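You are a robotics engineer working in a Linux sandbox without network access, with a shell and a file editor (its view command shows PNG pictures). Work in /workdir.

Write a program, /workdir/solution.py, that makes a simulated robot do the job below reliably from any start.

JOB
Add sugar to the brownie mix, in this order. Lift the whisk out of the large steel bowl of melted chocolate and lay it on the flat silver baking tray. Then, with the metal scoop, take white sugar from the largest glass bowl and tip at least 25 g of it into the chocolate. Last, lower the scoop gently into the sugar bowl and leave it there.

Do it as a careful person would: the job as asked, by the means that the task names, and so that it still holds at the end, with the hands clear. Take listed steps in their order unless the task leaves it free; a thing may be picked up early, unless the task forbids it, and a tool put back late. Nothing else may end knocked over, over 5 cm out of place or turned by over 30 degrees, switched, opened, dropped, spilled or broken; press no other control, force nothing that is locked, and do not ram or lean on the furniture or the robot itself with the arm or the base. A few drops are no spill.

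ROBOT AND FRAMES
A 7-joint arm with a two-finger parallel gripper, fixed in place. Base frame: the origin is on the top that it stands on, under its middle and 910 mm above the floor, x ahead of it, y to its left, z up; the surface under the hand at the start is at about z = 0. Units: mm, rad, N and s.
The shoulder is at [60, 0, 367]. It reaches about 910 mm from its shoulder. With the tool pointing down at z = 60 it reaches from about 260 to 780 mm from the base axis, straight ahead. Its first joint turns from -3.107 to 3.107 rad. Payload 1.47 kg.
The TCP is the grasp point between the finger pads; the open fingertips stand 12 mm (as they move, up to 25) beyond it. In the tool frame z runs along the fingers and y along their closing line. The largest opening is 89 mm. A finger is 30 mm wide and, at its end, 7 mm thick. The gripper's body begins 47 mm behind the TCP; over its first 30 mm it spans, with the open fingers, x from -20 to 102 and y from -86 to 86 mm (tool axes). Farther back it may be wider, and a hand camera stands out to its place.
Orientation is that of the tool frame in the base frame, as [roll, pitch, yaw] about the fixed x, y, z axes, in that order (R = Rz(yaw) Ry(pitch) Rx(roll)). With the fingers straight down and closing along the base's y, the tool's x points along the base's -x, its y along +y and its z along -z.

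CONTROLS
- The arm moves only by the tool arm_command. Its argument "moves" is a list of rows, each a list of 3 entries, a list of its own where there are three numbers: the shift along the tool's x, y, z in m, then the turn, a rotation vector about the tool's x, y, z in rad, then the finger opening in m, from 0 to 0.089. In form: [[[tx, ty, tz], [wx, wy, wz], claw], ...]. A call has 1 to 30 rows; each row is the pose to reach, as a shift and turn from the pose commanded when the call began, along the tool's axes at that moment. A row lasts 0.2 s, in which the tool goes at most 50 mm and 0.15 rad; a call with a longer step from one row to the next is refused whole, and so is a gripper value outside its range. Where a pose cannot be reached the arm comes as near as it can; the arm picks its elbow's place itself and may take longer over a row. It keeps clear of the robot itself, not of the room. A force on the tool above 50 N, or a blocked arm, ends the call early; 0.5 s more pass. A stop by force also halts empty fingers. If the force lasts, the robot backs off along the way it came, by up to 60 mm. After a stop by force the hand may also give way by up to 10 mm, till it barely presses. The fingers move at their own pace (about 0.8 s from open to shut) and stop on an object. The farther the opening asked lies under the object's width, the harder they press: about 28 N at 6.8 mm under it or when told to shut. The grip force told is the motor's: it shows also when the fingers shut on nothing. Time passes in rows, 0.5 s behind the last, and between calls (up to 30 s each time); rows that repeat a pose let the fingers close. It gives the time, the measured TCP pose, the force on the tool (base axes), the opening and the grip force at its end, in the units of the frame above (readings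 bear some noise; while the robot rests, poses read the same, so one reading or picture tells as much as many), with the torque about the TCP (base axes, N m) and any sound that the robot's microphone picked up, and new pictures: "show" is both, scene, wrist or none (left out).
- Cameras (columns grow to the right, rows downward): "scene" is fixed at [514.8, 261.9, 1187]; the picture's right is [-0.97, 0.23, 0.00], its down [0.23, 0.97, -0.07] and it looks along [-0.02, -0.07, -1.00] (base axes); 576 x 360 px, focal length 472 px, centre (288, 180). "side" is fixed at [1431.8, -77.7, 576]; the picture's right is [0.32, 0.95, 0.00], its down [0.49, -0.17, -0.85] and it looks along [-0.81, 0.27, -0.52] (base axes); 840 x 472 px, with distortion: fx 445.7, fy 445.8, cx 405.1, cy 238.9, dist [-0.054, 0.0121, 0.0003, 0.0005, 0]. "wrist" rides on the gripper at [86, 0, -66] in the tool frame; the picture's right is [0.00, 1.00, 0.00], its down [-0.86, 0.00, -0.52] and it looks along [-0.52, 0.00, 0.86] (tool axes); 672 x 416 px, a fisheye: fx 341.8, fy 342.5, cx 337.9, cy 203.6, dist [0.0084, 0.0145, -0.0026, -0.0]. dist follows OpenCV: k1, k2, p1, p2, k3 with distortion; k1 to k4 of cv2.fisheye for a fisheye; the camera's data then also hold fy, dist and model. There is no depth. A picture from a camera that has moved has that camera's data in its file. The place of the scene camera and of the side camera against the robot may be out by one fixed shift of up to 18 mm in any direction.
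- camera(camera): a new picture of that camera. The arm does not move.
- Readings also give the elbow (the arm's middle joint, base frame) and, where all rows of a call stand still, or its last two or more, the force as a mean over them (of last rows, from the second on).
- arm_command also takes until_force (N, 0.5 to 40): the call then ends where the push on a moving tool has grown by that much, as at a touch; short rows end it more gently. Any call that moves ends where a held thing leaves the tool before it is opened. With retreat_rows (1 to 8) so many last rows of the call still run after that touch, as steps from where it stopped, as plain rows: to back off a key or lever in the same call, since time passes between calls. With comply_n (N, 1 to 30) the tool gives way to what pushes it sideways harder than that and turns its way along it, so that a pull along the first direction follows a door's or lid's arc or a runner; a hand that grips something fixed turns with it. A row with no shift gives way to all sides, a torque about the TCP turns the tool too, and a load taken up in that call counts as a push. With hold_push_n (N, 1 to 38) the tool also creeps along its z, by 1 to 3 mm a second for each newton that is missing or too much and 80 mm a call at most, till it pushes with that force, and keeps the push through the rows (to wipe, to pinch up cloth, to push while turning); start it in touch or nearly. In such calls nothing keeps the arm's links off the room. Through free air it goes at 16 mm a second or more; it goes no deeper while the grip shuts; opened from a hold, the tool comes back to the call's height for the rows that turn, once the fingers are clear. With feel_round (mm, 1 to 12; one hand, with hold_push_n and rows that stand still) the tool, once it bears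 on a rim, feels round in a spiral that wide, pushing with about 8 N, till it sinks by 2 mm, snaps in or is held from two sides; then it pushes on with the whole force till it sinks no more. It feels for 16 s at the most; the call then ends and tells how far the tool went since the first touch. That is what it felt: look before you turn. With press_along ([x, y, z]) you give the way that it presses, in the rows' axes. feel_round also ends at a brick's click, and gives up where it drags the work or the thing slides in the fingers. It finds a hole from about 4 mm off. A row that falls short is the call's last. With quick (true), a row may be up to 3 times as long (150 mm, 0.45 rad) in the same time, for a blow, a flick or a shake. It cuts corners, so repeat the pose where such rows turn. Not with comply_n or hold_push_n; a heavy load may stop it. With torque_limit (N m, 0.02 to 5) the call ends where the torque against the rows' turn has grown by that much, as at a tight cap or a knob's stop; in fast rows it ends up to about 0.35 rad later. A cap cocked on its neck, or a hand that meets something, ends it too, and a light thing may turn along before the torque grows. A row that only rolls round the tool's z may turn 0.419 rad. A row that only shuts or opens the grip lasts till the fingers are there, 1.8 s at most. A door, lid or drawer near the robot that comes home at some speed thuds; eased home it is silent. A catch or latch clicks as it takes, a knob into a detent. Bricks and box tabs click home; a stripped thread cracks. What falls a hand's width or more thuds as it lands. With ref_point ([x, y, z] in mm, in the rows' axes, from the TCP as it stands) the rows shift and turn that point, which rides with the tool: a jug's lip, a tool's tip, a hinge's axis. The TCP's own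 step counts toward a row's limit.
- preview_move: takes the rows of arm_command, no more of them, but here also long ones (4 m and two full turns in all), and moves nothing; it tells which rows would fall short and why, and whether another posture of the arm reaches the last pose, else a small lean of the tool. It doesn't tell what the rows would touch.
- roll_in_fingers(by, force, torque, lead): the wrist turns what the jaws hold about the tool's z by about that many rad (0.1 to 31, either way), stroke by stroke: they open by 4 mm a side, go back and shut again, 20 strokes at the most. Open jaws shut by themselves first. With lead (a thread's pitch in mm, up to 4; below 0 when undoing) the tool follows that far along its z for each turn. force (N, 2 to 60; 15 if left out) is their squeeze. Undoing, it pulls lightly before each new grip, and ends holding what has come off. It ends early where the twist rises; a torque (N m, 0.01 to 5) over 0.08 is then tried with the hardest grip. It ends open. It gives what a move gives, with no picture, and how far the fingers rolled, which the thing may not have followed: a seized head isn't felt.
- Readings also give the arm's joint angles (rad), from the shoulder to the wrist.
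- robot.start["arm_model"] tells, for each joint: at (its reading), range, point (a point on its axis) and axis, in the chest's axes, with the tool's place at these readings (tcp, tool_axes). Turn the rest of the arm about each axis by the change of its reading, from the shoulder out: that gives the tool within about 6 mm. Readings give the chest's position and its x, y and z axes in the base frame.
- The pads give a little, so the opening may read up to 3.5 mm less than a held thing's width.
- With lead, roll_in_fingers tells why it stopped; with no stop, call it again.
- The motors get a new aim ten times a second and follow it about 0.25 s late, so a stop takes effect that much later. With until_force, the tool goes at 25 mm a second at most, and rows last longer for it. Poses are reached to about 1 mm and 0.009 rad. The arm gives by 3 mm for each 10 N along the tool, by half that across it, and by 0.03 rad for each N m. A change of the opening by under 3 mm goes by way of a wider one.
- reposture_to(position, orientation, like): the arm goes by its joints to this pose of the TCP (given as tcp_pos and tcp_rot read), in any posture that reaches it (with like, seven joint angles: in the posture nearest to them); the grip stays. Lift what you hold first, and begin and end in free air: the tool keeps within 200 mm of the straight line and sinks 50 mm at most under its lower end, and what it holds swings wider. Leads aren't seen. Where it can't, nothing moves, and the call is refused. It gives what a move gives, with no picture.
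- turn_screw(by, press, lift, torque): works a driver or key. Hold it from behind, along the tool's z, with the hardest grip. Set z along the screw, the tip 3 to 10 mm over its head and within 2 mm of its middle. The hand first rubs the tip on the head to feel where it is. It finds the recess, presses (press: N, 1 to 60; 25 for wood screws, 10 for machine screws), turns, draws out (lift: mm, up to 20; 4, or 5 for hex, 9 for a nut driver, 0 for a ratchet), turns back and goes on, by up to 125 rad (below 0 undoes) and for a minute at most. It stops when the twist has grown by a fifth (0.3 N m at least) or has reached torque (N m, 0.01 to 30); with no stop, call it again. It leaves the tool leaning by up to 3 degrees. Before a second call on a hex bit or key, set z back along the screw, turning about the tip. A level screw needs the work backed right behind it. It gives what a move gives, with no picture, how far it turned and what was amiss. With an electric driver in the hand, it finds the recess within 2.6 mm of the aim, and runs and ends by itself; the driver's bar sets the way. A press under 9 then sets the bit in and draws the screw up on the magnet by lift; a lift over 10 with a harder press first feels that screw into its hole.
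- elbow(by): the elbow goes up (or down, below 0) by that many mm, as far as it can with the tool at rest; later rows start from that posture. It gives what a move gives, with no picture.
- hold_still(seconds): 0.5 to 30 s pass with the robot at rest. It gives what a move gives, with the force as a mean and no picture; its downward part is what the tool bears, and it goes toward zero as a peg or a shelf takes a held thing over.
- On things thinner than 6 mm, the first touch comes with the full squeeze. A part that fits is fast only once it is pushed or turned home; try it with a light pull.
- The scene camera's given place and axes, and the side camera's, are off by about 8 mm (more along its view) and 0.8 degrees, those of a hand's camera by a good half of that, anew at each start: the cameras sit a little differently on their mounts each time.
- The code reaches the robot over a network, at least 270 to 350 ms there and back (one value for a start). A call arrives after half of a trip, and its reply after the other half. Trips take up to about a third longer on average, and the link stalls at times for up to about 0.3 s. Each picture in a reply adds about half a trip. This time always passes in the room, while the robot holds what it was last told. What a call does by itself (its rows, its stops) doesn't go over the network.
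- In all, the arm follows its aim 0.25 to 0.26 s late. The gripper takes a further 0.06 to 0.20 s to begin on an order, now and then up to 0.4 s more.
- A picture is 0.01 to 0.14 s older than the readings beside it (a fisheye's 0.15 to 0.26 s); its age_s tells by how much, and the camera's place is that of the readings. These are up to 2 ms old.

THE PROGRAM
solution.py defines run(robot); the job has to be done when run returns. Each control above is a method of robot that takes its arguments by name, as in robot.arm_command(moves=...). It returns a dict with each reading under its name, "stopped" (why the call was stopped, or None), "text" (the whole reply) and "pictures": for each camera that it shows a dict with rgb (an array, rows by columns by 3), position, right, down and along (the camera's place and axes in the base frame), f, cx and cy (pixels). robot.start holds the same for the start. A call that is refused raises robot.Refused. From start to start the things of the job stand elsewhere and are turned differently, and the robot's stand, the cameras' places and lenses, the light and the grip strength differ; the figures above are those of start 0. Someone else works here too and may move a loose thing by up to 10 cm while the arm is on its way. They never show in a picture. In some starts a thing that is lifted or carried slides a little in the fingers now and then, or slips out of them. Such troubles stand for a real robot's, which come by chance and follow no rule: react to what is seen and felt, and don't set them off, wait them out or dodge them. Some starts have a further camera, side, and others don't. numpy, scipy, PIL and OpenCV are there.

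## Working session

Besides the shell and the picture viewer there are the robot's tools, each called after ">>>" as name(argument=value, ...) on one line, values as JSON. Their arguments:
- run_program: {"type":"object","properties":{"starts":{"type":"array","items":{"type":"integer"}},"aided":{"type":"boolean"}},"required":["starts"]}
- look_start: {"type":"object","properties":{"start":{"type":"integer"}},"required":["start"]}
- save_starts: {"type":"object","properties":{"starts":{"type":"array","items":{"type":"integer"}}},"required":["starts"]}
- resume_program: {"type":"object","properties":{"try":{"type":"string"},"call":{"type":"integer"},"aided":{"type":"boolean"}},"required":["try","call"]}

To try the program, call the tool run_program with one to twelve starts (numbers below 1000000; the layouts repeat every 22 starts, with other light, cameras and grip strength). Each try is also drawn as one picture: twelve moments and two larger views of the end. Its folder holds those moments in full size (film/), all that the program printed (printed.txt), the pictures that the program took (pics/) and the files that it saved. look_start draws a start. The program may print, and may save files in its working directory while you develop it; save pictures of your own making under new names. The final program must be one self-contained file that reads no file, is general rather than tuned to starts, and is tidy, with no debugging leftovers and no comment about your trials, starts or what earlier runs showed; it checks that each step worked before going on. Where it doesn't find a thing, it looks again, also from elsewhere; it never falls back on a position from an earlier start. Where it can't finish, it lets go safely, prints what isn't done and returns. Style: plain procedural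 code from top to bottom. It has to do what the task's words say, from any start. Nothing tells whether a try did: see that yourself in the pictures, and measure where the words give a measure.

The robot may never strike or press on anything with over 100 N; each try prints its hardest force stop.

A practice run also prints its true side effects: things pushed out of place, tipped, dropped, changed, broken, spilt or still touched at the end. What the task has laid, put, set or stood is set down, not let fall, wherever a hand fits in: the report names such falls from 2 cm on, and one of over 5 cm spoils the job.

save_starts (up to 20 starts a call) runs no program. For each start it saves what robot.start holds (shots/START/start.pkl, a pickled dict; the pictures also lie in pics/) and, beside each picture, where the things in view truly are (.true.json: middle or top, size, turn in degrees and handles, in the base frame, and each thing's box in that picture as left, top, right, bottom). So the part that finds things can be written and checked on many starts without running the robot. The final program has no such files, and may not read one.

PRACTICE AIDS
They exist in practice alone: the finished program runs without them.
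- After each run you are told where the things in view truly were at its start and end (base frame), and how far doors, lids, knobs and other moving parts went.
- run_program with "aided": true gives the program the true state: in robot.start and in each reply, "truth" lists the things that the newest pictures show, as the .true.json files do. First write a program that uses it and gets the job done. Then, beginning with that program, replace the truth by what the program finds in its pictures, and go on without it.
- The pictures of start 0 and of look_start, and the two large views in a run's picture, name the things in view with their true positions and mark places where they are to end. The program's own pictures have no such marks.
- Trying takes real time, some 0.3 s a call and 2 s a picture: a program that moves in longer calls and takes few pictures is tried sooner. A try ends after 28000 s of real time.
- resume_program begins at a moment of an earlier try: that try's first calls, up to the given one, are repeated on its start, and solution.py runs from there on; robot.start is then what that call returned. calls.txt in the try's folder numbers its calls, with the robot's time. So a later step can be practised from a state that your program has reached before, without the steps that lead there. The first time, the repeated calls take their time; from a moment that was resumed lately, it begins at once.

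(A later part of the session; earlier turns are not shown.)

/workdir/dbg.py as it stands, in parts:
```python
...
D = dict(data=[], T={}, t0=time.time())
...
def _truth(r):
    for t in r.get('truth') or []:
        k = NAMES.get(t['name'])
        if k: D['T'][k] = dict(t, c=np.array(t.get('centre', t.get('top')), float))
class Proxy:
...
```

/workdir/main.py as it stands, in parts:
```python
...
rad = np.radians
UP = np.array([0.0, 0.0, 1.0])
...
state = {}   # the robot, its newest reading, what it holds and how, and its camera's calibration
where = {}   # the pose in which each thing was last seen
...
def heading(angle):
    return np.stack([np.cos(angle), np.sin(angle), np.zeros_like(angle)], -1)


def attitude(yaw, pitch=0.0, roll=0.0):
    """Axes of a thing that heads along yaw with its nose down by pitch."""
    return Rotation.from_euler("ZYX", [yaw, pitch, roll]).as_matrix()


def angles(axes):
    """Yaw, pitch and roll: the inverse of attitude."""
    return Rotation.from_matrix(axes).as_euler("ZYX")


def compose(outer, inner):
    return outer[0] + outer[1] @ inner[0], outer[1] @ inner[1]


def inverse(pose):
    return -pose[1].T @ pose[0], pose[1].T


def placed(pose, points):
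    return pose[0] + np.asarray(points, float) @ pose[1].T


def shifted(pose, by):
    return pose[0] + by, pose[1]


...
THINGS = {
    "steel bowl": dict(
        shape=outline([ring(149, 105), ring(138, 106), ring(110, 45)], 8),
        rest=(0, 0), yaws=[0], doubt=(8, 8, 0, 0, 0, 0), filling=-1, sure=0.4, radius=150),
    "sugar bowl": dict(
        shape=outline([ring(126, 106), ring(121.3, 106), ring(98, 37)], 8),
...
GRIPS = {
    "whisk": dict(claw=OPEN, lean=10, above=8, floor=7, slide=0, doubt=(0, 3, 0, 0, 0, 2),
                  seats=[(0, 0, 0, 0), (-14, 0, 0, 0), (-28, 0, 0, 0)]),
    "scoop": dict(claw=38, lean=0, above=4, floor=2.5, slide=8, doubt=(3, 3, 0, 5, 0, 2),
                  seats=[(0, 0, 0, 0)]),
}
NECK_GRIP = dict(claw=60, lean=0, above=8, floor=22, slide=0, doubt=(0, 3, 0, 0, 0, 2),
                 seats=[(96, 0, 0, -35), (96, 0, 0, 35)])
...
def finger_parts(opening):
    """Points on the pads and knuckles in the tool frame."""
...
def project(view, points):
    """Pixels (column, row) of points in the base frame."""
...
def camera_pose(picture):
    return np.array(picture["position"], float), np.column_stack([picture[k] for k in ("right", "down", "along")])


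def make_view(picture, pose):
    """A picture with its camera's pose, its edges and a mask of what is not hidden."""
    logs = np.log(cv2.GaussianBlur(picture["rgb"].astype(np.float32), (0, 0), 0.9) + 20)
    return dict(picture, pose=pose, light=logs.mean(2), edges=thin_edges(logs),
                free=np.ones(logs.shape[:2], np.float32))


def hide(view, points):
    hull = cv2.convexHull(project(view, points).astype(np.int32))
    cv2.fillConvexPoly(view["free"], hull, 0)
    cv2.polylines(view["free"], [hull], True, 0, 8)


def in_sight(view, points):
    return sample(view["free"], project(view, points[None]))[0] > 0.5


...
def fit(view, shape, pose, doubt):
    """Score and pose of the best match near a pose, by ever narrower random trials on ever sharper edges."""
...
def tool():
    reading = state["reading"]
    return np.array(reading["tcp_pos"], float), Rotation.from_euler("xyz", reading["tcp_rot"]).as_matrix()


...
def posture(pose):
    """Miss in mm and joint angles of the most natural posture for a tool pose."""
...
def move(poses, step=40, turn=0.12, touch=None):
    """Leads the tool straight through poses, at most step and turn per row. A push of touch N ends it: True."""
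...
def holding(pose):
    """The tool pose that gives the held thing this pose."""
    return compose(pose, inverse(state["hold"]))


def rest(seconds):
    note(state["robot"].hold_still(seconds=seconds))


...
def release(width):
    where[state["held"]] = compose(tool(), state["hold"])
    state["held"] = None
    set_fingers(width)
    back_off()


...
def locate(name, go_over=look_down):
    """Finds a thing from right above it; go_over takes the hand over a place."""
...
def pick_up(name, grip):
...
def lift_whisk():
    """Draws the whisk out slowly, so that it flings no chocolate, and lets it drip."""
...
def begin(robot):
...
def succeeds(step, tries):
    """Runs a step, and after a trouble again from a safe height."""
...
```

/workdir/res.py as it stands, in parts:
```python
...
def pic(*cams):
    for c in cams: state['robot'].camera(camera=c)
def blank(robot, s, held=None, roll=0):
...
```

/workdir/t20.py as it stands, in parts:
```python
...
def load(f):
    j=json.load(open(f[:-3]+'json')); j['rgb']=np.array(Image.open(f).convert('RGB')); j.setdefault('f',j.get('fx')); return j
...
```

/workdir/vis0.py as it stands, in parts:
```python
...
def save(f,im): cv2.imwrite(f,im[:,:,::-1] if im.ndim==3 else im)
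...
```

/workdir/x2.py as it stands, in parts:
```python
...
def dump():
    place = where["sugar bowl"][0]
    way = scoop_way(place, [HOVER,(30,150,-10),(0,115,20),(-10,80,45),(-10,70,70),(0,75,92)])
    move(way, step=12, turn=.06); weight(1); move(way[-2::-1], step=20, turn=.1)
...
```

>>> run_program(starts=[119,117], aided=true)

```text
start 119: the program ran to its end; ended at 278 s after 109 calls; force stops 0; side effects: none; picture: runs/053_start119/film.png
truly, at the start (base frame, mm): steel balloon whisk middle [718.0, 229.0, 90.0], turned 140.0 degrees; baking sheet top [871.0, -20.0, 4.0], turned 0.0 degrees; flour scoop middle [415.0, -20.0, 21.0], turned -11.0 degrees; large glass bowl of sugar middle [301.0, 244.0, 53.0], turned 66.0 degrees; large steel mixing bowl middle [667.0, 283.0, 53.0], turned 0.0 degrees; sugar bowl top [301.0, 244.0, 5.0], turned 66.0 degrees
truly, at the end (base frame, mm): steel balloon whisk middle [872.0, -28.0, 28.0], turned 24.0 degrees; baking sheet top [871.0, -20.0, 4.0], turned 0.0 degrees; flour scoop middle [279.0, 273.0, 78.0], turned 135.0 degrees; large glass bowl of sugar middle [301.0, 244.0, 53.0], turned 66.0 degrees; large steel mixing bowl middle [667.0, 283.0, 53.0], turned 0.0 degrees; sugar bowl top [301.0, 244.0, 5.0], turned 66.0 degrees; glass bowl of flour middle [201.0, 570.0, 43.0], turned 0.0 degrees; small glass bowl of cocoa middle [396.0, 585.0, 28.0], turned 0.0 degrees; stand mixer beater middle [-70.0, 485.0, 131.0], turned to 0.0 degrees (shut 0.0, open 180.0); mixer bowl middle [-52.0, 485.0, 116.0], turned 0.0 degrees
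truly, parts that move: right bench cupboard door turns from 0 (shut) to 108 (open) degrees: 0 at the start, 0 to 0 on the way, 0 at the end; top left bench unit drawer slides from 0 (shut) to 475 (open) mm: 0 at the start, 0 to 0 on the way, 0 at the end; second left bench unit drawer slides from 0 (shut) to 475 (open) mm: 0 at the start, 0 to 0 on the way, 0 at the end; stand mixer beater turns from 0 (shut) to 180 (open) degrees: 0 at the start, 0 to 0 on the way, 0 at the end; stand mixer head turns from 0 (shut) to 50 (open) degrees: -0 at the start, -0 to -0 on the way, -0 at the end; stand mixer speed dial turns from 0 (shut) to 120 (open) degrees: 0 at the start, 0 to 0 on the way, 0 at the end
pick_up t=36 r=116 tray:0.67[0. 3.] steel:0.72[2. 3.] whisk:0.57[  9. -13. -64.] whisk:0.58[-1.  4. -2.] whisk:0.59[ 330. -281.  -64.] whisk:0.58[ 2.  2. -0.] op25.1 hold[ 0. -0.  8.][-0. 10. 10.]
lay_whisk t=64 r=279 tray:0.80[-3.  2.] release z32 F[-0.  1.  0.]
pick_up t=93 r=358 tray:0.67[0. 3.] whisk:0.88[ 1.  1. -1.] sugar:0.78[-0.  3.] scoop:0.82[ 2.  3. -0.]
Trouble: the scoop is no longer where it was
pick_up t=130 r=449 sugar:0.78[-0.  3.] scoop:0.79[ 2.  3. -0.] scoop:0.81[ 1.  4. -0.] scoop:0.28 op18.0 hold[0. 0. 4.][ 0.  0. -6.]
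fill_scoop t=214 r=770 W109 sugar:0.47[0. 2.] W181 W172 hold[ 2. -1.]
pour t=250 r=957 steel:0.62[ 2. -1.] W109 hold[ 2. -1.]
leave_scoop t=277 r=1050 sugar:0.49[-0.  2.] release z99 F[-0.  0. -1.]
Done: about 63 g of sugar went into the chocolate.

start 117: the program ran to its end; ended at 244 s after 94 calls; force stops 0; side effects: none; picture: runs/053_start117/film.png
truly, at the start (base frame, mm): steel balloon whisk middle [721.0, 279.0, 90.0], turned 140.0 degrees; baking sheet top [874.0, 30.0, 4.0], turned 0.0 degrees; flour scoop middle [500.0, -50.0, 21.0], turned 179.0 degrees; large glass bowl of sugar middle [353.0, 220.0, 53.0], turned 176.0 degrees; large steel mixing bowl middle [670.0, 333.0, 53.0], turned 0.0 degrees; sugar bowl top [353.0, 220.0, 5.0], turned 176.0 degrees
truly, at the end (base frame, mm): steel balloon whisk middle [873.0, 30.0, 29.0], turned 26.0 degrees; baking sheet top [874.0, 30.0, 4.0], turned 0.0 degrees; flour scoop middle [333.0, 248.0, 79.0], turned 127.0 degrees; large glass bowl of sugar middle [353.0, 220.0, 53.0], turned 176.0 degrees; large steel mixing bowl middle [670.0, 333.0, 53.0], turned 0.0 degrees; sugar bowl top [353.0, 220.0, 5.0], turned 176.0 degrees; glass bowl of flour middle [204.0, 620.0, 43.0], turned 0.0 degrees; small glass bowl of cocoa middle [399.0, 635.0, 28.0], turned 0.0 degrees
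truly, parts that move: right bench cupboard door turns from 0 (shut) to 108 (open) degrees: 0 at the start, 0 to 0 on the way, 0 at the end; top left bench unit drawer slides from 0 (shut) to 475 (open) mm: 0 at the start, 0 to 0 on the way, 0 at the end; left bench cupboard door turns from 0 (shut) to 108 (open) degrees: 0 at the start, 0 to 0 on the way, 0 at the end; stand mixer beater turns from 0 (shut) to 180 (open) degrees: 0 at the start, 0 to 0 on the way, 0 at the end
pick_up t=34 r=105 tray:0.70[-3. -1.] steel:0.76[-0. -0.] whisk:0.59[ 54. -47. -63.] whisk:0.65[-0. -0. -1.] whisk:0.64[ 330. -218.  -65.] whisk:0.70[ 0. -1. -1.] op25.1 hold[ 0. -0.  8.][-0. 10. 10.]
lay_whisk t=62 r=287 tray:0.81[-1. -1.] release z32 F[-1.  0.  0.]
pick_up t=97 r=376 tray:0.72[-3. -0.] whisk:0.89[-3. -1. -3.] sugar:0.76[-1. -1.] scoop:0.74[-1. -1. -0.] op18.1 hold[0. 0. 4.][-0. -0. -4.]
fill_scoop t=177 r=703 W114 sugar:0.47[-2.  1.] W171 W170 hold[ 9. -0.]
pour t=218 r=929 steel:0.73[ 0. -1.] W111 hold[ 9. -1.]
leave_scoop t=244 r=1030 sugar:0.58[-1. -0.] release z106 F[-0. -1. -1.]
Done: about 59 g of sugar went into the chocolate.
```

```bash
cd /workdir; head -40 runs/051_start119/calls.txt; cat runs/051_start119/printed.txt; cat runs/052_start119/printed.txt
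```

```text
1 7.3 s reposture_to
2 7.7 s camera
3 10.9 s reposture_to
4 11.3 s camera
5 13.8 s reposture_to
6 14.2 s camera
7 17.9 s reposture_to
8 18.2 s camera
9 23.8 s reposture_to
10 25.1 s arm_command
11 25.4 s camera
12 27.6 s arm_command
13 27.9 s camera
14 31.7 s arm_command
15 32.0 s camera
16 34.4 s arm_command
17 37.9 s arm_command
18 39.9 s arm_command
19 41.3 s hold_still
20 43.4 s arm_command
21 46.9 s reposture_to
22 47.2 s camera
23 50.5 s reposture_to
24 50.9 s camera
25 53.8 s reposture_to
26 54.1 s camera
27 56.1 s camera
28 60.4 s reposture_to
29 60.7 s camera
30 65.2 s reposture_to
31 65.6 s camera
32 67.3 s camera
33 71.8 s reposture_to
34 72.2 s camera
35 75.7 s reposture_to
36 76.1 s camera
37 78.2 s camera
38 84.0 s reposture_to
39 84.4 s camera
40 87.6 s reposture_to
Trouble: the whisk is not in the fingers
Trouble: the whisk is out of reach
Trouble: the whisk is not to be seen
Trouble: the whisk is not to be seen
Trouble: the whisk is not to be seen
Trouble: the whisk is out of reach
Not done: laying the whisk on the tray; tipping 25 g of sugar into the chocolate; leaving the scoop in the sugar bowl
0 [796. 165. 156.] 25.1 [0.7, -0.2, -1.3] None None
1 [796. 163. 168.] 25.1 [0.6, -0.1, -0.2] None None
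2 [797. 164. 178.] 25.1 [0.0, 0.2, -1.0] None None
3 [797. 164. 188.] 25.1 [-0.1, -0.3, -1.6] None None
4 [797. 164. 199.] 25.1 [-0.2, -0.9, -0.8] None None
5 [797. 165. 211.] 25.1 [0.0, 0.0, -1.5] None None
6 [796. 165. 222.] 25.1 [0.3, 1.2, -0.8] None None
7 [796. 165. 234.] 25.1 [0.1, -0.2, -0.8] None None
8 [797. 166. 244.] 3.9 [0.5, 0.9, 0.0] None None
```

```bash
cd /workdir; cat > x15.py <<'EOF'
def run(robot):
    blank(robot, 119); state['claw'] = 0
    state["taken at"] = tool(); state["finger pictures"] = []
    where['whisk'] = where['steel bowl']
    print(succeeds(move_whisk, 5))
    pic('scene')
    pickle.dump(D['data'], open('data.pkl', 'wb'))
EOF
cat main.py dbg.py res.py x15.py > solution.py
```

```text
(no output)
```

>>> resume_program(try="051_start119", call=20, aided=true)

```text
start 119: the program ran to its end; ended at 114 s after 34 calls; force stops 0; side effects: none; picture: runs/054_start119/film.png
truly, at the start (base frame, mm): steel balloon whisk middle [718.0, 229.0, 90.0], turned 140.0 degrees; baking sheet top [871.0, -20.0, 4.0], turned 0.0 degrees; flour scoop middle [415.0, -20.0, 21.0], turned -11.0 degrees; large glass bowl of sugar middle [301.0, 244.0, 53.0], turned 66.0 degrees; large steel mixing bowl middle [667.0, 283.0, 53.0], turned 0.0 degrees; sugar bowl top [301.0, 244.0, 5.0], turned 66.0 degrees
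truly, at the end (base frame, mm): steel balloon whisk middle [864.0, -18.0, 28.0], turned 26.0 degrees; baking sheet top [871.0, -20.0, 4.0], turned 0.0 degrees; flour scoop middle [415.0, -20.0, 21.0], turned -11.0 degrees; large glass bowl of sugar middle [301.0, 244.0, 53.0], turned 66.0 degrees; large steel mixing bowl middle [667.0, 283.0, 53.0], turned 0.0 degrees; sugar bowl top [301.0, 244.0, 5.0], turned 66.0 degrees; baking tray middle [871.0, -20.0, 9.0], turned 0.0 degrees
truly, parts that move: right bench cupboard door turns from 0 (shut) to 108 (open) degrees: 0 at the start, 0 to 0 on the way, 0 at the end
pick_up t=75 r=347 tray:0.67[1. 3.] steel:0.69[2. 3.] whisk:0.55[  9. -10. -60.] whisk:0.56[2. 3. 2.] whisk:0.44[154. -97.  -4.] whisk:0.62[ 333. -292.  -59.] whisk:0.58[ 4.  2. -4.] whisk:0.37 op24.7 hold[14. -0. 10.][ 0. 10. 10.]
lay_whisk t=103 r=527 tray:0.81[-3.  1.] release z32 F[1. 0. 1.]
True
```

View /workdir/runs/054_start119/film.png

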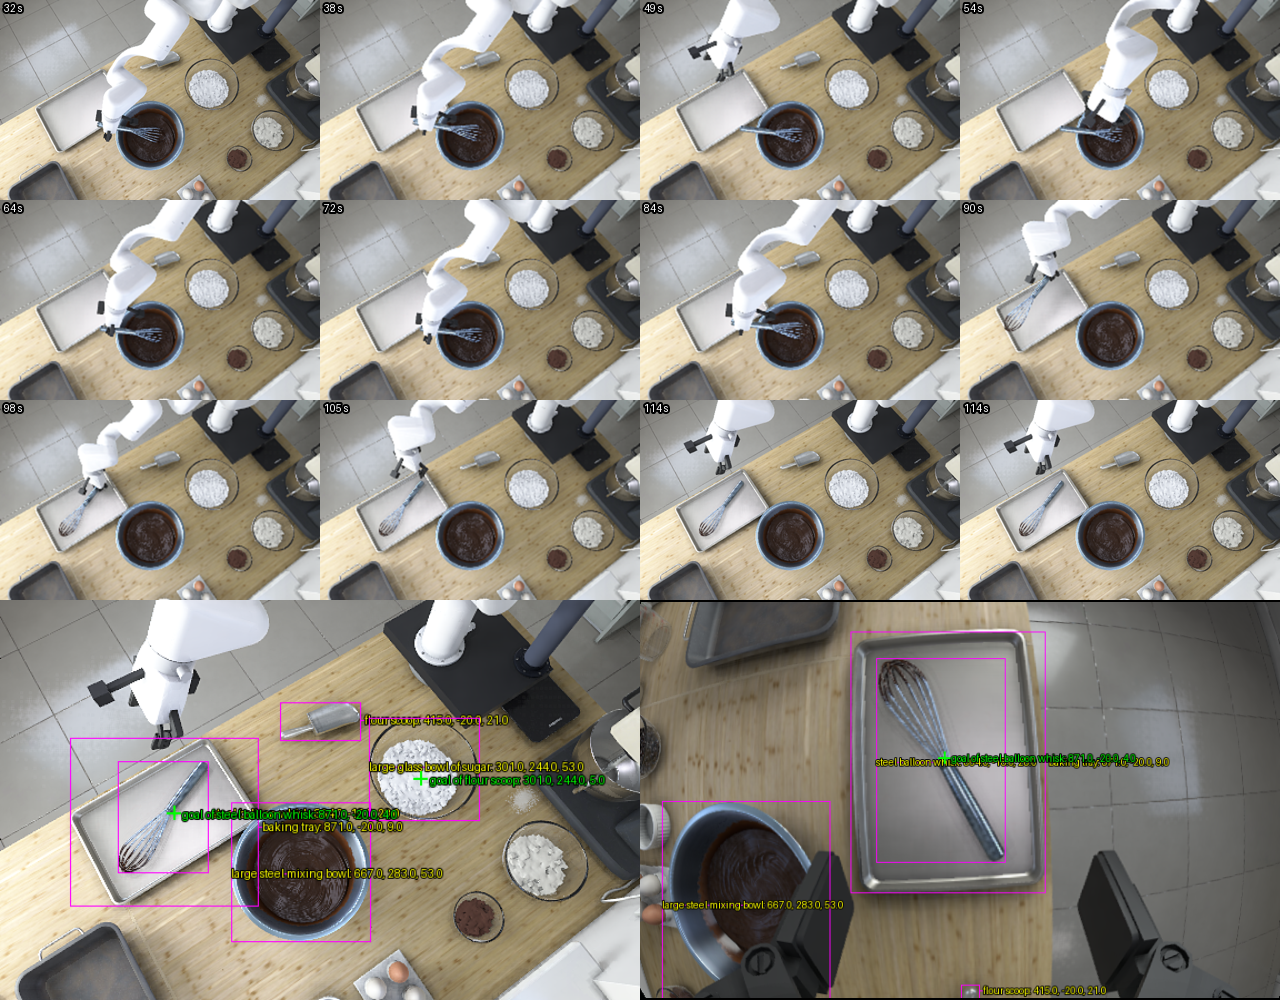

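```bash
cd /workdir; ls runs/051_start119/pics | head -12; ls runs/054_start119/pics; ls runs/052_start119/pics; cat runs/052_start119/calls.txt | tail -40 | head -12; cat runs/054_start119/calls.txt | sed -n 15,30p
```

```text
000_scene.json
000_scene.png
000_side.json
000_side.png
000_wrist.json
000_wrist.png
003_wrist.json
003_wrist.png
005_wrist.json
005_wrist.png
008_wrist.json
008_wrist.png
031_wrist.json
031_wrist.png
034_wrist.json
034_wrist.png
037_wrist.json
037_wrist.png
039_wrist.json
039_wrist.png
043_wrist.json
043_wrist.png
045_wrist.json
045_wrist.png
048_wrist.json
048_wrist.png
057_wrist.json
057_wrist.png
068_wrist.json
068_wrist.png
071_wrist.json
071_wrist.png
072_scene.json
072_scene.png
023_side.json
023_side.png
026_wrist.json
026_wrist.png
027_side.json
027_side.png
029_wrist.json
029_wrist.png
030_side.json
030_side.png
033_wrist.json
033_wrist.png
034_side.json
034_side.png
036_wrist.json
036_wrist.png
037_side.json
037_side.png
040_wrist.json
040_wrist.png
041_side.json
041_side.png
043_wrist.json
043_wrist.png
044_side.json
044_side.png
047_wrist.json
047_wrist.png
048_side.json
048_side.png
050_wrist.json
050_wrist.png
051_side.json
051_side.png
054_wrist.json
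054_wrist.png
055_side.json
055_side.png
057_wrist.json
057_wrist.png
058_side.json
058_side.png
9 23.8 s reposture_to
10 25.1 s arm_command
11 25.4 s camera
12 27.6 s arm_command
13 27.9 s camera
14 31.7 s arm_command
15 32.0 s camera
16 34.4 s arm_command
17 35.7 s hold_still
18 36.1 s camera
19 37.7 s arm_command
20 38.1 s camera
15 32.0 s camera
16 34.4 s arm_command
17 37.9 s arm_command
18 40.1 s arm_command
19 41.4 s hold_still
20 43.3 s arm_command
21 44.7 s hold_still
22 48.2 s reposture_to
23 48.6 s camera
24 51.5 s reposture_to
25 51.8 s camera
26 54.1 s reposture_to
27 54.4 s camera
28 57.9 s reposture_to
29 58.3 s camera
30 64.5 s reposture_to
```

```bash
cd /workdir; tail -3 runs/052_start119/calls.txt; ls runs/052_start119
```

```text
46 61.0 s hold_still
47 61.4 s camera
48 62.0 s camera
calls.txt
film
film.png
pics
printed.txt
solution.py
```

View /workdir/runs/052_start119/film.png

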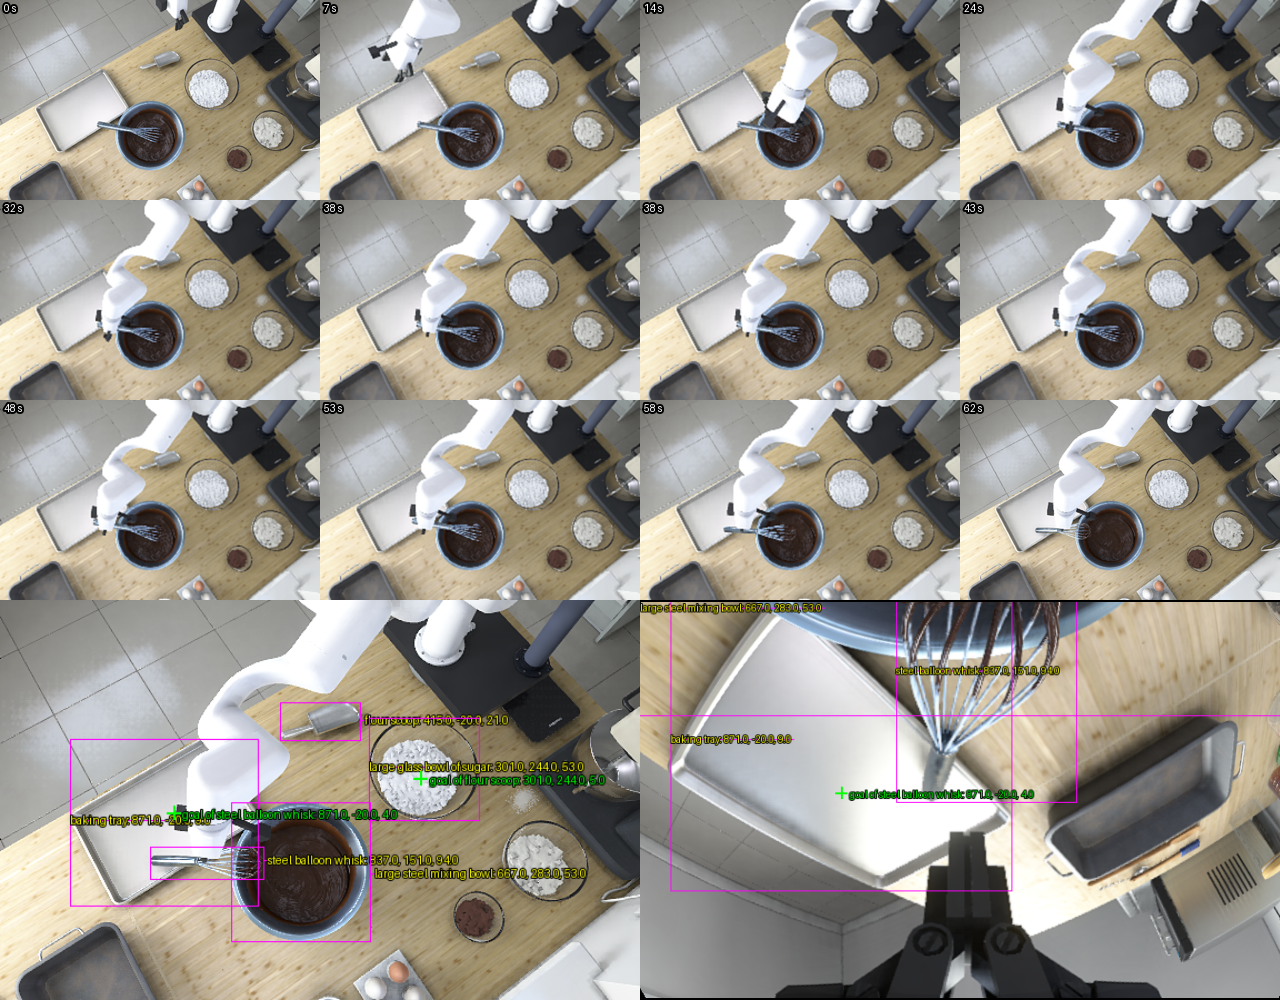

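>>> resume_program(try="052_start119", call=48, aided=true)

```text
start 119: the program ran to its end; ended at 137 s after 35 calls; force stops 0; side effects: none; picture: runs/055_start119/film.png
truly, at the start (base frame, mm): steel balloon whisk middle [718.0, 229.0, 90.0], turned 140.0 degrees; baking sheet top [871.0, -20.0, 4.0], turned 0.0 degrees; flour scoop middle [415.0, -20.0, 21.0], turned -11.0 degrees; large glass bowl of sugar middle [301.0, 244.0, 53.0], turned 66.0 degrees; large steel mixing bowl middle [667.0, 283.0, 53.0], turned 0.0 degrees; sugar bowl top [301.0, 244.0, 5.0], turned 66.0 degrees
truly, at the end (base frame, mm): steel balloon whisk middle [867.0, -19.0, 28.0], turned 26.0 degrees; baking sheet top [871.0, -20.0, 4.0], turned 0.0 degrees; flour scoop middle [415.0, -20.0, 21.0], turned -11.0 degrees; large glass bowl of sugar middle [301.0, 244.0, 53.0], turned 66.0 degrees; large steel mixing bowl middle [667.0, 283.0, 53.0], turned 0.0 degrees; sugar bowl top [301.0, 244.0, 5.0], turned 66.0 degrees; baking tray middle [871.0, -20.0, 9.0], turned 0.0 degrees
truly, parts that move: right bench cupboard door turns from 0 (shut) to 108 (open) degrees: 0 at the start, 0 to 0 on the way, 0 at the end
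pick_up t=98 r=298 tray:0.67[0. 3.] steel:0.71[1. 3.] whisk:0.50[-114. -156.  -61.] whisk:0.53[-0.  3.  0.] whisk:0.37 whisk:0.64[ 327. -289.  -61.] whisk:0.61[ 3.  2. -3.] whisk:0.33 op24.7 hold[0. 0. 8.][ 0. 10. 10.]
lay_whisk t=126 r=529 tray:0.78[-3.  2.] release z32 F[-0. -1.  1.]
True
```

View /workdir/runs/055_start119/film.png

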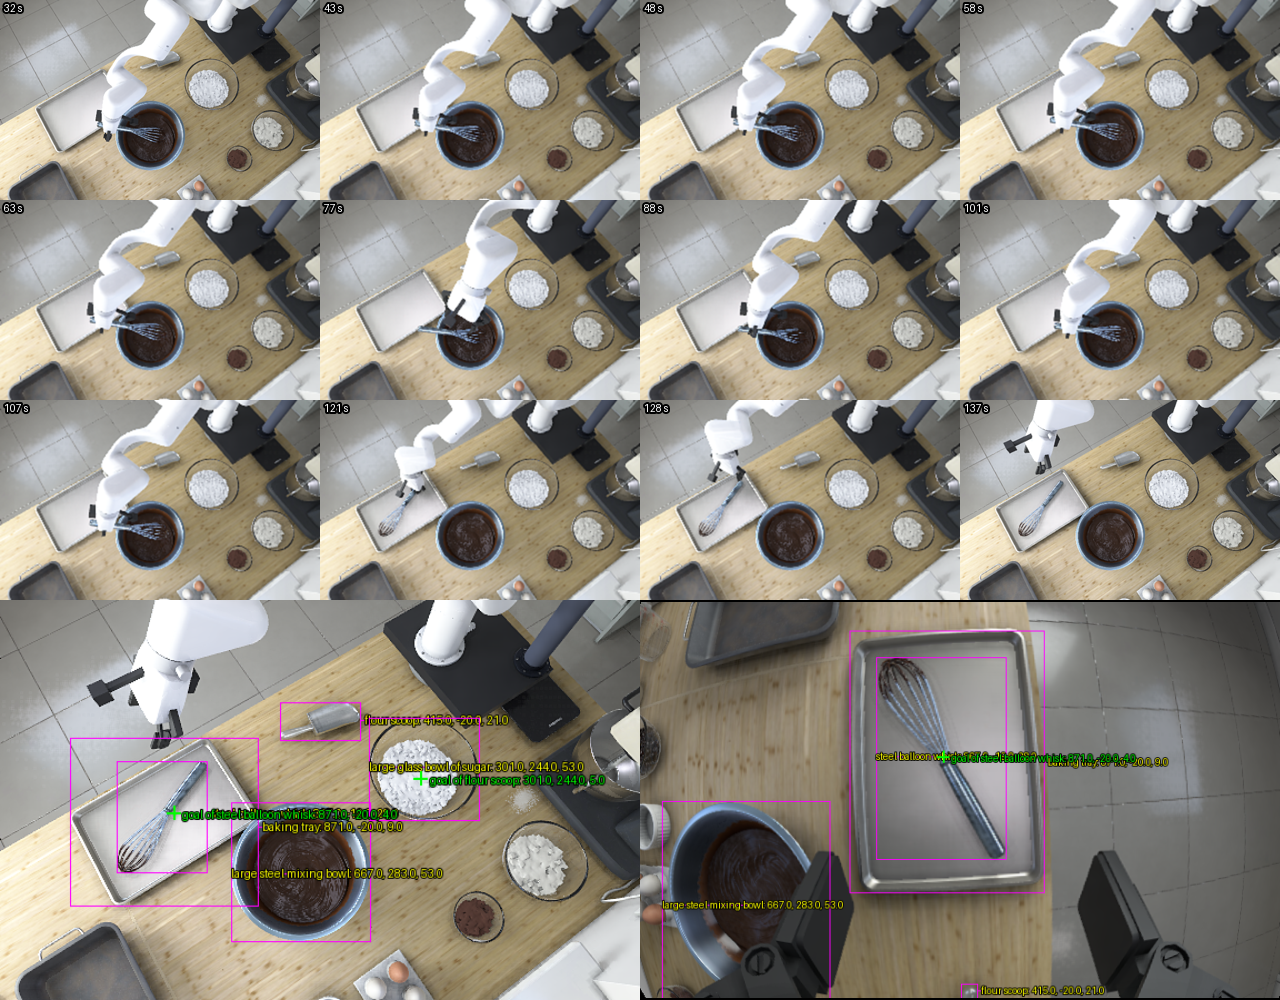

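```bash
cd /workdir; cat > x16.py <<'EOF'
def run(robot):
    _truth(robot.start)
    begin(Proxy(robot))
    try:
        locate("tray"); locate("steel bowl"); where["whisk"] = where["steel bowl"]; locate("whisk")
        pick_up("whisk", GRIPS["whisk"])
        lift_whisk()
        bowl = where["steel bowl"][0]
        yaw0 = angles(where["whisk"][1])[0]
        for dy in range(0, 60, 5):
            yaw = yaw0 - rad(dy)
            axes = attitude(yaw, rad(0))
            goal = holding((bowl + 150 * UP - (139 + 165) * heading(yaw), axes))
            if posture(goal)[0] < 1.5: break
        print('set-up yaw', np.degrees(yaw0), dy)
        move([shifted(goal, 30 * UP), goal], step=20)
        release(60)
        rest(1)
        pic('scene')
        print(succeeds(move_whisk, 5))
    finally:
        pickle.dump(D['data'], open('data.pkl', 'wb'))
EOF
cat main.py dbg.py res.py x16.py > solution.py
```

```text
(no output)
```

>>> run_program(starts=[9,2,5,13], aided=true)

```text
start 9: the program ran to its end; ended at 172 s after 80 calls; force stops 0; side effects: none; picture: runs/056_start9/film.png
truly, at the start (base frame, mm): steel balloon whisk middle [718.0, 229.0, 90.0], turned 140.0 degrees; baking sheet top [871.0, -20.0, 4.0], turned 0.0 degrees; flour scoop middle [415.0, -20.0, 21.0], turned -11.0 degrees; large glass bowl of sugar middle [301.0, 244.0, 53.0], turned 66.0 degrees; large steel mixing bowl middle [667.0, 283.0, 53.0], turned 0.0 degrees; sugar bowl top [301.0, 244.0, 5.0], turned 66.0 degrees; small glass bowl of cocoa middle [396.0, 585.0, 28.0], turned 0.0 degrees; egg middle [610.0, 581.0, 39.0], turned -1.0 degrees
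truly, at the end (base frame, mm): steel balloon whisk middle [855.0, -7.0, 29.0], turned 29.0 degrees; baking sheet top [871.0, -20.0, 4.0], turned 0.0 degrees; flour scoop middle [415.0, -20.0, 21.0], turned -11.0 degrees; large glass bowl of sugar middle [301.0, 244.0, 53.0], turned 66.0 degrees; large steel mixing bowl middle [667.0, 283.0, 53.0], turned 0.0 degrees; sugar bowl top [301.0, 244.0, 5.0], turned 66.0 degrees; baking tray middle [871.0, -20.0, 9.0], turned 0.0 degrees
truly, parts that move: right bench cupboard door turns from 0 (shut) to 108 (open) degrees: 0 at the start, 0 to 0 on the way, 0 at the end
pick_up t=36 r=97 tray:0.68[-5.  4.] steel:0.70[-3.  4.] whisk:0.58[  5. -14. -64.] whisk:0.56[-5.  4. -2.] whisk:0.59[ 321. -284.  -64.] whisk:0.60[-1.  3.  0.] op24.9 hold[0. 0. 8.][-0. 10.  0.]
set-up yaw 139.89697636050815 30
pick_up t=90 r=273 release z159 F[ 1.  0. -1.] tray:0.65[-5.  5.] steel:0.67[-4.  3.] whisk:0.69[-11.  22. -72.] whisk:0.42[-47. 125. -12.] whisk:0.73[-1. -1.  2.] op22.5 hold[-96.  -0.   8.][-0.  0. 36.]
pick_up t=136 r=504 release z106 F[-0.  2.  1.] whisk:0.61[ -2.  -3. -62.] whisk:0.66[-2.  2.  0.] whisk:0.35 op25.1 hold[-0.  0.  8.][-0. 10.  0.]
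lay_whisk t=164 r=585 tray:0.79[-6.  1.] release z31 F[-0. -1.  0.]
True

start 2: the program ran to its end; ended at 170 s after 77 calls; force stops 0; side effects: none; picture: runs/056_start2/film.png
truly, at the start (base frame, mm): steel balloon whisk middle [643.0, 279.0, 90.0], turned 140.0 degrees; baking sheet top [797.0, 30.0, 4.0], turned 0.0 degrees; flour scoop middle [432.0, -20.0, 21.0], turned 5.0 degrees; large glass bowl of sugar middle [297.0, 230.0, 53.0], turned 0.0 degrees; large steel mixing bowl middle [592.0, 333.0, 53.0], turned 0.0 degrees; sugar bowl top [297.0, 230.0, 5.0], turned 0.0 degrees
truly, at the end (base frame, mm): steel balloon whisk middle [794.0, 25.0, 29.0], turned 25.0 degrees; baking sheet top [797.0, 30.0, 4.0], turned 0.0 degrees; flour scoop middle [432.0, -20.0, 21.0], turned 5.0 degrees; large glass bowl of sugar middle [297.0, 230.0, 53.0], turned 0.0 degrees; large steel mixing bowl middle [592.0, 333.0, 53.0], turned 0.0 degrees; sugar bowl top [297.0, 230.0, 5.0], turned 0.0 degrees; baking tray middle [797.0, 30.0, 9.0], turned 0.0 degrees
pick_up t=34 r=93 tray:0.69[-0.  3.] steel:0.74[0. 3.] whisk:0.61[  5. -12. -65.] whisk:0.57[ 2.  2. -0.] whisk:0.65[ -4.   4. -65.] whisk:0.59[ 2.  2. -0.] op24.9 hold[-0.  0.  8.][ 0. 10.  0.]
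set-up yaw 140.64558197616873 20
pick_up t=86 r=256 release z158 F[ 0. -0. -0.] tray:0.66[-1.  3.] steel:0.69[0. 3.] whisk:0.73[ -9.  20. -73.] whisk:0.49[-80. 104. -12.] whisk:0.76[ 1. -0.  1.] op22.3 hold[-96.  -0.   8.][-0.  0. 37.]
pick_up t=133 r=482 release z108 F[-0.  1. -2.] whisk:0.57[  6. -22. -62.] whisk:0.65[1. 2. 1.] whisk:0.42[-150.  238.    4.] op25.0 hold[0. 0. 8.][-0. 10. -1.]
lay_whisk t=160 r=578 tray:0.85[-4.  1.] release z31 F[1. 0. 0.]
True

start 5: the program ran to its end; ended at 160 s after 77 calls; force stops 0; side effects: none; picture: runs/056_start5/film.png
truly, at the start (base frame, mm): steel balloon whisk middle [696.0, 230.0, 90.0], turned 140.0 degrees; baking sheet top [850.0, -19.0, 4.0], turned 0.0 degrees; flour scoop middle [400.0, -2.0, 21.0], turned -1.0 degrees; large glass bowl of sugar middle [284.0, 262.0, 53.0], turned 65.0 degrees; large steel mixing bowl middle [645.0, 284.0, 53.0], turned 0.0 degrees; sugar bowl top [284.0, 262.0, 5.0], turned 65.0 degrees
truly, at the end (base frame, mm): steel balloon whisk middle [913.0, -40.0, 29.0], turned 37.0 degrees; baking sheet top [850.0, -19.0, 4.0], turned 0.0 degrees; flour scoop middle [400.0, -2.0, 21.0], turned -1.0 degrees; large glass bowl of sugar middle [284.0, 262.0, 53.0], turned 65.0 degrees; large steel mixing bowl middle [645.0, 284.0, 53.0], turned 0.0 degrees; sugar bowl top [284.0, 262.0, 5.0], turned 65.0 degrees; baking tray middle [850.0, -19.0, 9.0], turned 0.0 degrees
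pick_up t=33 r=92 tray:0.66[-2. -1.] steel:0.74[-1. -1.] whisk:0.58[ 17. -27. -64.] whisk:0.60[-3. -0. -2.] whisk:0.63[ 330. -283.  -64.] whisk:0.57[-0. -2. -0.] op24.7 hold[-0.  0.  8.][ 0. 10.  0.]
set-up yaw 140.97566944215347 30
pick_up t=82 r=241 release z158 F[-0.  0. -0.] tray:0.62[-3. -1.] steel:0.72[-1. -2.] whisk:0.70[ -8.  18. -73.] whisk:0.43[-60. 113. -11.] whisk:0.72[-0. -4.  4.] op22.6 hold[-96.   0.   8.][-0.  0. 35.]
pick_up t=127 r=501 release z115 F[-1. -0. -0.] whisk:0.52[  0.  -9. -61.] whisk:0.64[-2. -2.  1.] whisk:0.33 op25.2 hold[-0. -0.  8.][ 0. 10.  1.]
lay_whisk t=140 r=629 
Trouble: the whisk is not in the fingers
True

start 13: the program ran to its end; ended at 228 s after 116 calls; force stops 0; side effects: whisk doesn't lie flat; picture: runs/056_start13/film.png
truly, at the start (base frame, mm): steel balloon whisk middle [643.0, 229.0, 90.0], turned 140.0 degrees; baking sheet top [797.0, -20.0, 4.0], turned 0.0 degrees; flour scoop middle [419.0, -87.0, 21.0], turned 74.0 degrees; large glass bowl of sugar middle [274.0, 215.0, 53.0], turned -76.0 degrees; large steel mixing bowl middle [592.0, 283.0, 53.0], turned 0.0 degrees; sugar bowl top [274.0, 215.0, 5.0], turned -76.0 degrees
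truly, at the end (base frame, mm): steel balloon whisk middle [695.0, 114.0, 98.0], turned 118.0 degrees; baking sheet top [797.0, -20.0, 4.0], turned 0.0 degrees; flour scoop middle [419.0, -87.0, 21.0], turned 74.0 degrees; large glass bowl of sugar middle [274.0, 215.0, 53.0], turned -76.0 degrees; large steel mixing bowl middle [592.0, 283.0, 53.0], turned 0.0 degrees; sugar bowl top [274.0, 215.0, 5.0], turned -76.0 degrees; baking tray middle [797.0, -20.0, 9.0], turned 0.0 degrees
pick_up t=34 r=94 tray:0.77[-5. -0.] steel:0.70[-3. -2.] whisk:0.53[ -76. -148.  -64.] whisk:0.59[-2. -2. -0.] whisk:0.66[ 331. -222.  -65.] whisk:0.58[-1. -2. -3.] op24.9 hold[-0. -0.  8.][ 0. 10. -3.]
set-up yaw 140.9273079491765 20
pick_up t=85 r=257 release z158 F[ 1.  0. -1.] tray:0.71[-6. -1.] steel:0.66[-4. -2.] whisk:0.67[-11.  18. -71.] whisk:0.43[-30. 130.  -7.] whisk:0.75[-2. -3.  1.]
Trouble: the whisk is no longer where it was
pick_up t=119 r=367 tray:0.73[-6. -1.] steel:0.67[-3. -2.] whisk:0.70[-11.  18. -71.] whisk:0.47[-73.  97. -11.] whisk:0.75[-1. -3.  2.]
Trouble: the whisk is no longer where it was
pick_up t=154 r=470 tray:0.72[-6. -0.] steel:0.67[-3. -2.] whisk:0.71[-12.  17. -71.] whisk:0.50[-38. 126. -10.] whisk:0.76[-2. -3.  2.]
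Trouble: the whisk is no longer where it was
pick_up t=190 r=548 tray:0.72[-6. -1.] steel:0.68[-3. -1.] whisk:0.73[-11.  18. -71.] whisk:0.46[-34. 124.  -9.] whisk:0.79[-1. -4.  1.]
Trouble: the whisk is no longer where it was
pick_up t=227 r=625 tray:0.72[-6. -0.] steel:0.68[-3. -2.] whisk:0.73[-12.  17. -72.] whisk:0.49[-37. 127. -10.] whisk:0.78[-2. -3.  1.]
Trouble: the whisk is no longer where it was
False
```

```bash
cd /workdir; cat > t21.py <<'EOF'
import pickle, sys
from main import *
state['random'] = np.random.default_rng(0)
ims=[]
for run in ['056_start13', '056_start9', '056_start2', '056_start5']:
    data = pickle.load(open(f'runs/{run}/data.pkl','rb'))
    n=0
    for e in data:
        if 'confirm' in e['tag'] and 'return_whisk' in e['tag']:
            p = e['pic']
            state['mount']=e['mount']
            view = make_view(p, compose(camera_pose(p), e['merr']))
            view['tool'] = compose(camera_pose(p), inverse(e['mount']))
            for part in finger_parts(e['opening']): hide(view, placed(view['tool'], part))
            s, pose = fit(view, THINGS['whisk']['shape'], e['where']['whisk'], NECK_GRIP['doubt'])
            s2, pose2 = fit(view, THINGS['whisk']['shape'], e['where']['whisk'], (5,5,5,0,4,3))
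            vis = in_sight(view, placed(pose, THINGS['whisk']['shape'][0])).mean()
            print(run, e['tag'], round(s,2), round(s2,2), round(vis,2), np.round(compose(inverse(e['where']['whisk']), pose2)[0],1), np.degrees(angles(e['where']['whisk'][1])).round(), np.degrees(angles(pose2[1])).round())
            if n<3 and run in ('056_start13','056_start9'):
                im = p['rgb'].copy()
                for q in project(view, placed(e['where']['whisk'], THINGS['whisk']['shape'][0])): cv2.circle(im, tuple(int(v) for v in q), 1, (255,0,0), -1)
                for q in project(view, placed(pose2, THINGS['whisk']['shape'][0])): cv2.circle(im, tuple(int(v) for v in q), 1, (0,255,0), -1)
                ims.append(im)
            n+=1
while len(ims)%2: ims.append(ims[0]*0)
from PIL import Image
Image.fromarray(np.vstack([np.hstack(ims[i:i+2]) for i in range(0,len(ims),2)])).save('o21.png')
EOF
python t21.py
```

```text
056_start13 confirm/approach/pick_up/return_whisk 0.52 0.6 0.95 [-0.1  4.5  4.4] [118. -31.  -1.] [117. -32.  -1.]
056_start13 confirm/approach/pick_up/return_whisk 0.47 0.62 0.95 [-12.2  -5.9 -11.1] [116. -31.   0.] [111. -21.   2.]
056_start13 confirm/approach/pick_up/return_whisk 0.36 0.53 0.71 [  2.6  -6.2 -10.6] [117. -31.  -0.] [118. -33.  -1.]
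056_start13 confirm/approach/pick_up/return_whisk 0.51 0.61 0.95 [1.6 6.7 6.1] [118. -31.   1.] [118. -33.   1.]
056_start13 confirm/approach/pick_up/return_whisk 0.45 0.63 0.95 [-7.6 -3.9 -7.3] [117. -31.   1.] [112. -23.   4.]
056_start13 confirm/approach/pick_up/return_whisk 0.37 0.6 0.7 [  6.   -6.8 -10.9] [117. -31.   2.] [116. -29.   2.]
056_start13 confirm/approach/pick_up/return_whisk 0.54 0.61 0.96 [-0.   4.7  4.7] [118. -31.  -1.] [117. -32.  -1.]
056_start13 confirm/approach/pick_up/return_whisk 0.47 0.61 0.93 [-10.5  -6.  -11. ] [117. -31.  -1.] [112. -22.   2.]
056_start13 confirm/approach/pick_up/return_whisk 0.37 0.6 0.69 [  3.3  -6.7 -11.5] [117. -31.  -0.] [116. -29.  -0.]
056_start13 confirm/approach/pick_up/return_whisk 0.56 0.61 0.95 [0.7 4.3 4.1] [118. -31.  -1.] [117. -32.  -1.]
056_start13 confirm/approach/pick_up/return_whisk 0.45 0.55 0.95 [-2.7 -3.2 -5. ] [117. -31.  -1.] [111. -20.   2.]
056_start13 confirm/approach/pick_up/return_whisk 0.36 0.59 0.71 [ 4.5 -5.5 -9.3] [117. -31.  -0.] [118. -31.  -1.]
056_start13 confirm/approach/pick_up/return_whisk 0.58 0.61 0.95 [0.2 5.5 5.7] [118. -31.  -1.] [118. -34.  -1.]
056_start13 confirm/approach/pick_up/return_whisk 0.47 0.51 0.95 [9.3 4.3 9.2] [115. -31.   0.] [117. -30.  -1.]
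056_start13 confirm/approach/pick_up/return_whisk 0.37 0.59 0.7 [ 2.9 -5.6 -9.2] [117. -31.  -0.] [117. -30.  -1.]
056_start9 confirm/approach/pick_up/return_whisk 0.54 0.57 0.95 [-7.9 -0.7 -0.2] [108. -33.   0.] [106. -31.   1.]
056_start9 confirm/approach/pick_up/return_whisk 0.53 0.55 0.94 [-6.2 -4.4  2.5] [107. -33.   1.] [106. -31.   1.]
056_start9 confirm/approach/pick_up/return_whisk 0.63 0.68 0.55 [-4.5 -7.3  1.7] [107. -33.   1.] [108. -33.   0.]
056_start2 confirm/approach/pick_up/return_whisk 0.49 0.61 0.96 [-5.9  2.2 -8.2] [117. -31.   2.] [111. -23.   4.]
056_start2 confirm/approach/pick_up/return_whisk 0.45 0.58 0.96 [-6.4 -2.4 -3.4] [115. -31.   2.] [113. -26.   4.]
056_start2 confirm/approach/pick_up/return_whisk 0.5 0.57 0.6 [ 5.5 -1.  -2.8] [115. -31.   3.] [115. -37.   3.]
056_start5 confirm/approach/pick_up/return_whisk 0.54 0.58 0.95 [-3.6  1.7 -5.2] [109. -31.  -0.] [106. -29.   1.]
056_start5 confirm/approach/pick_up/return_whisk 0.46 0.64 0.94 [ 3.  -0.8 -1.6] [107. -31.   0.] [105. -27.   1.]
056_start5 confirm/approach/pick_up/return_whisk 0.59 0.62 0.58 [ 1.1  0.5 -1.3] [107. -31.   0.] [106. -32.   1.]
```

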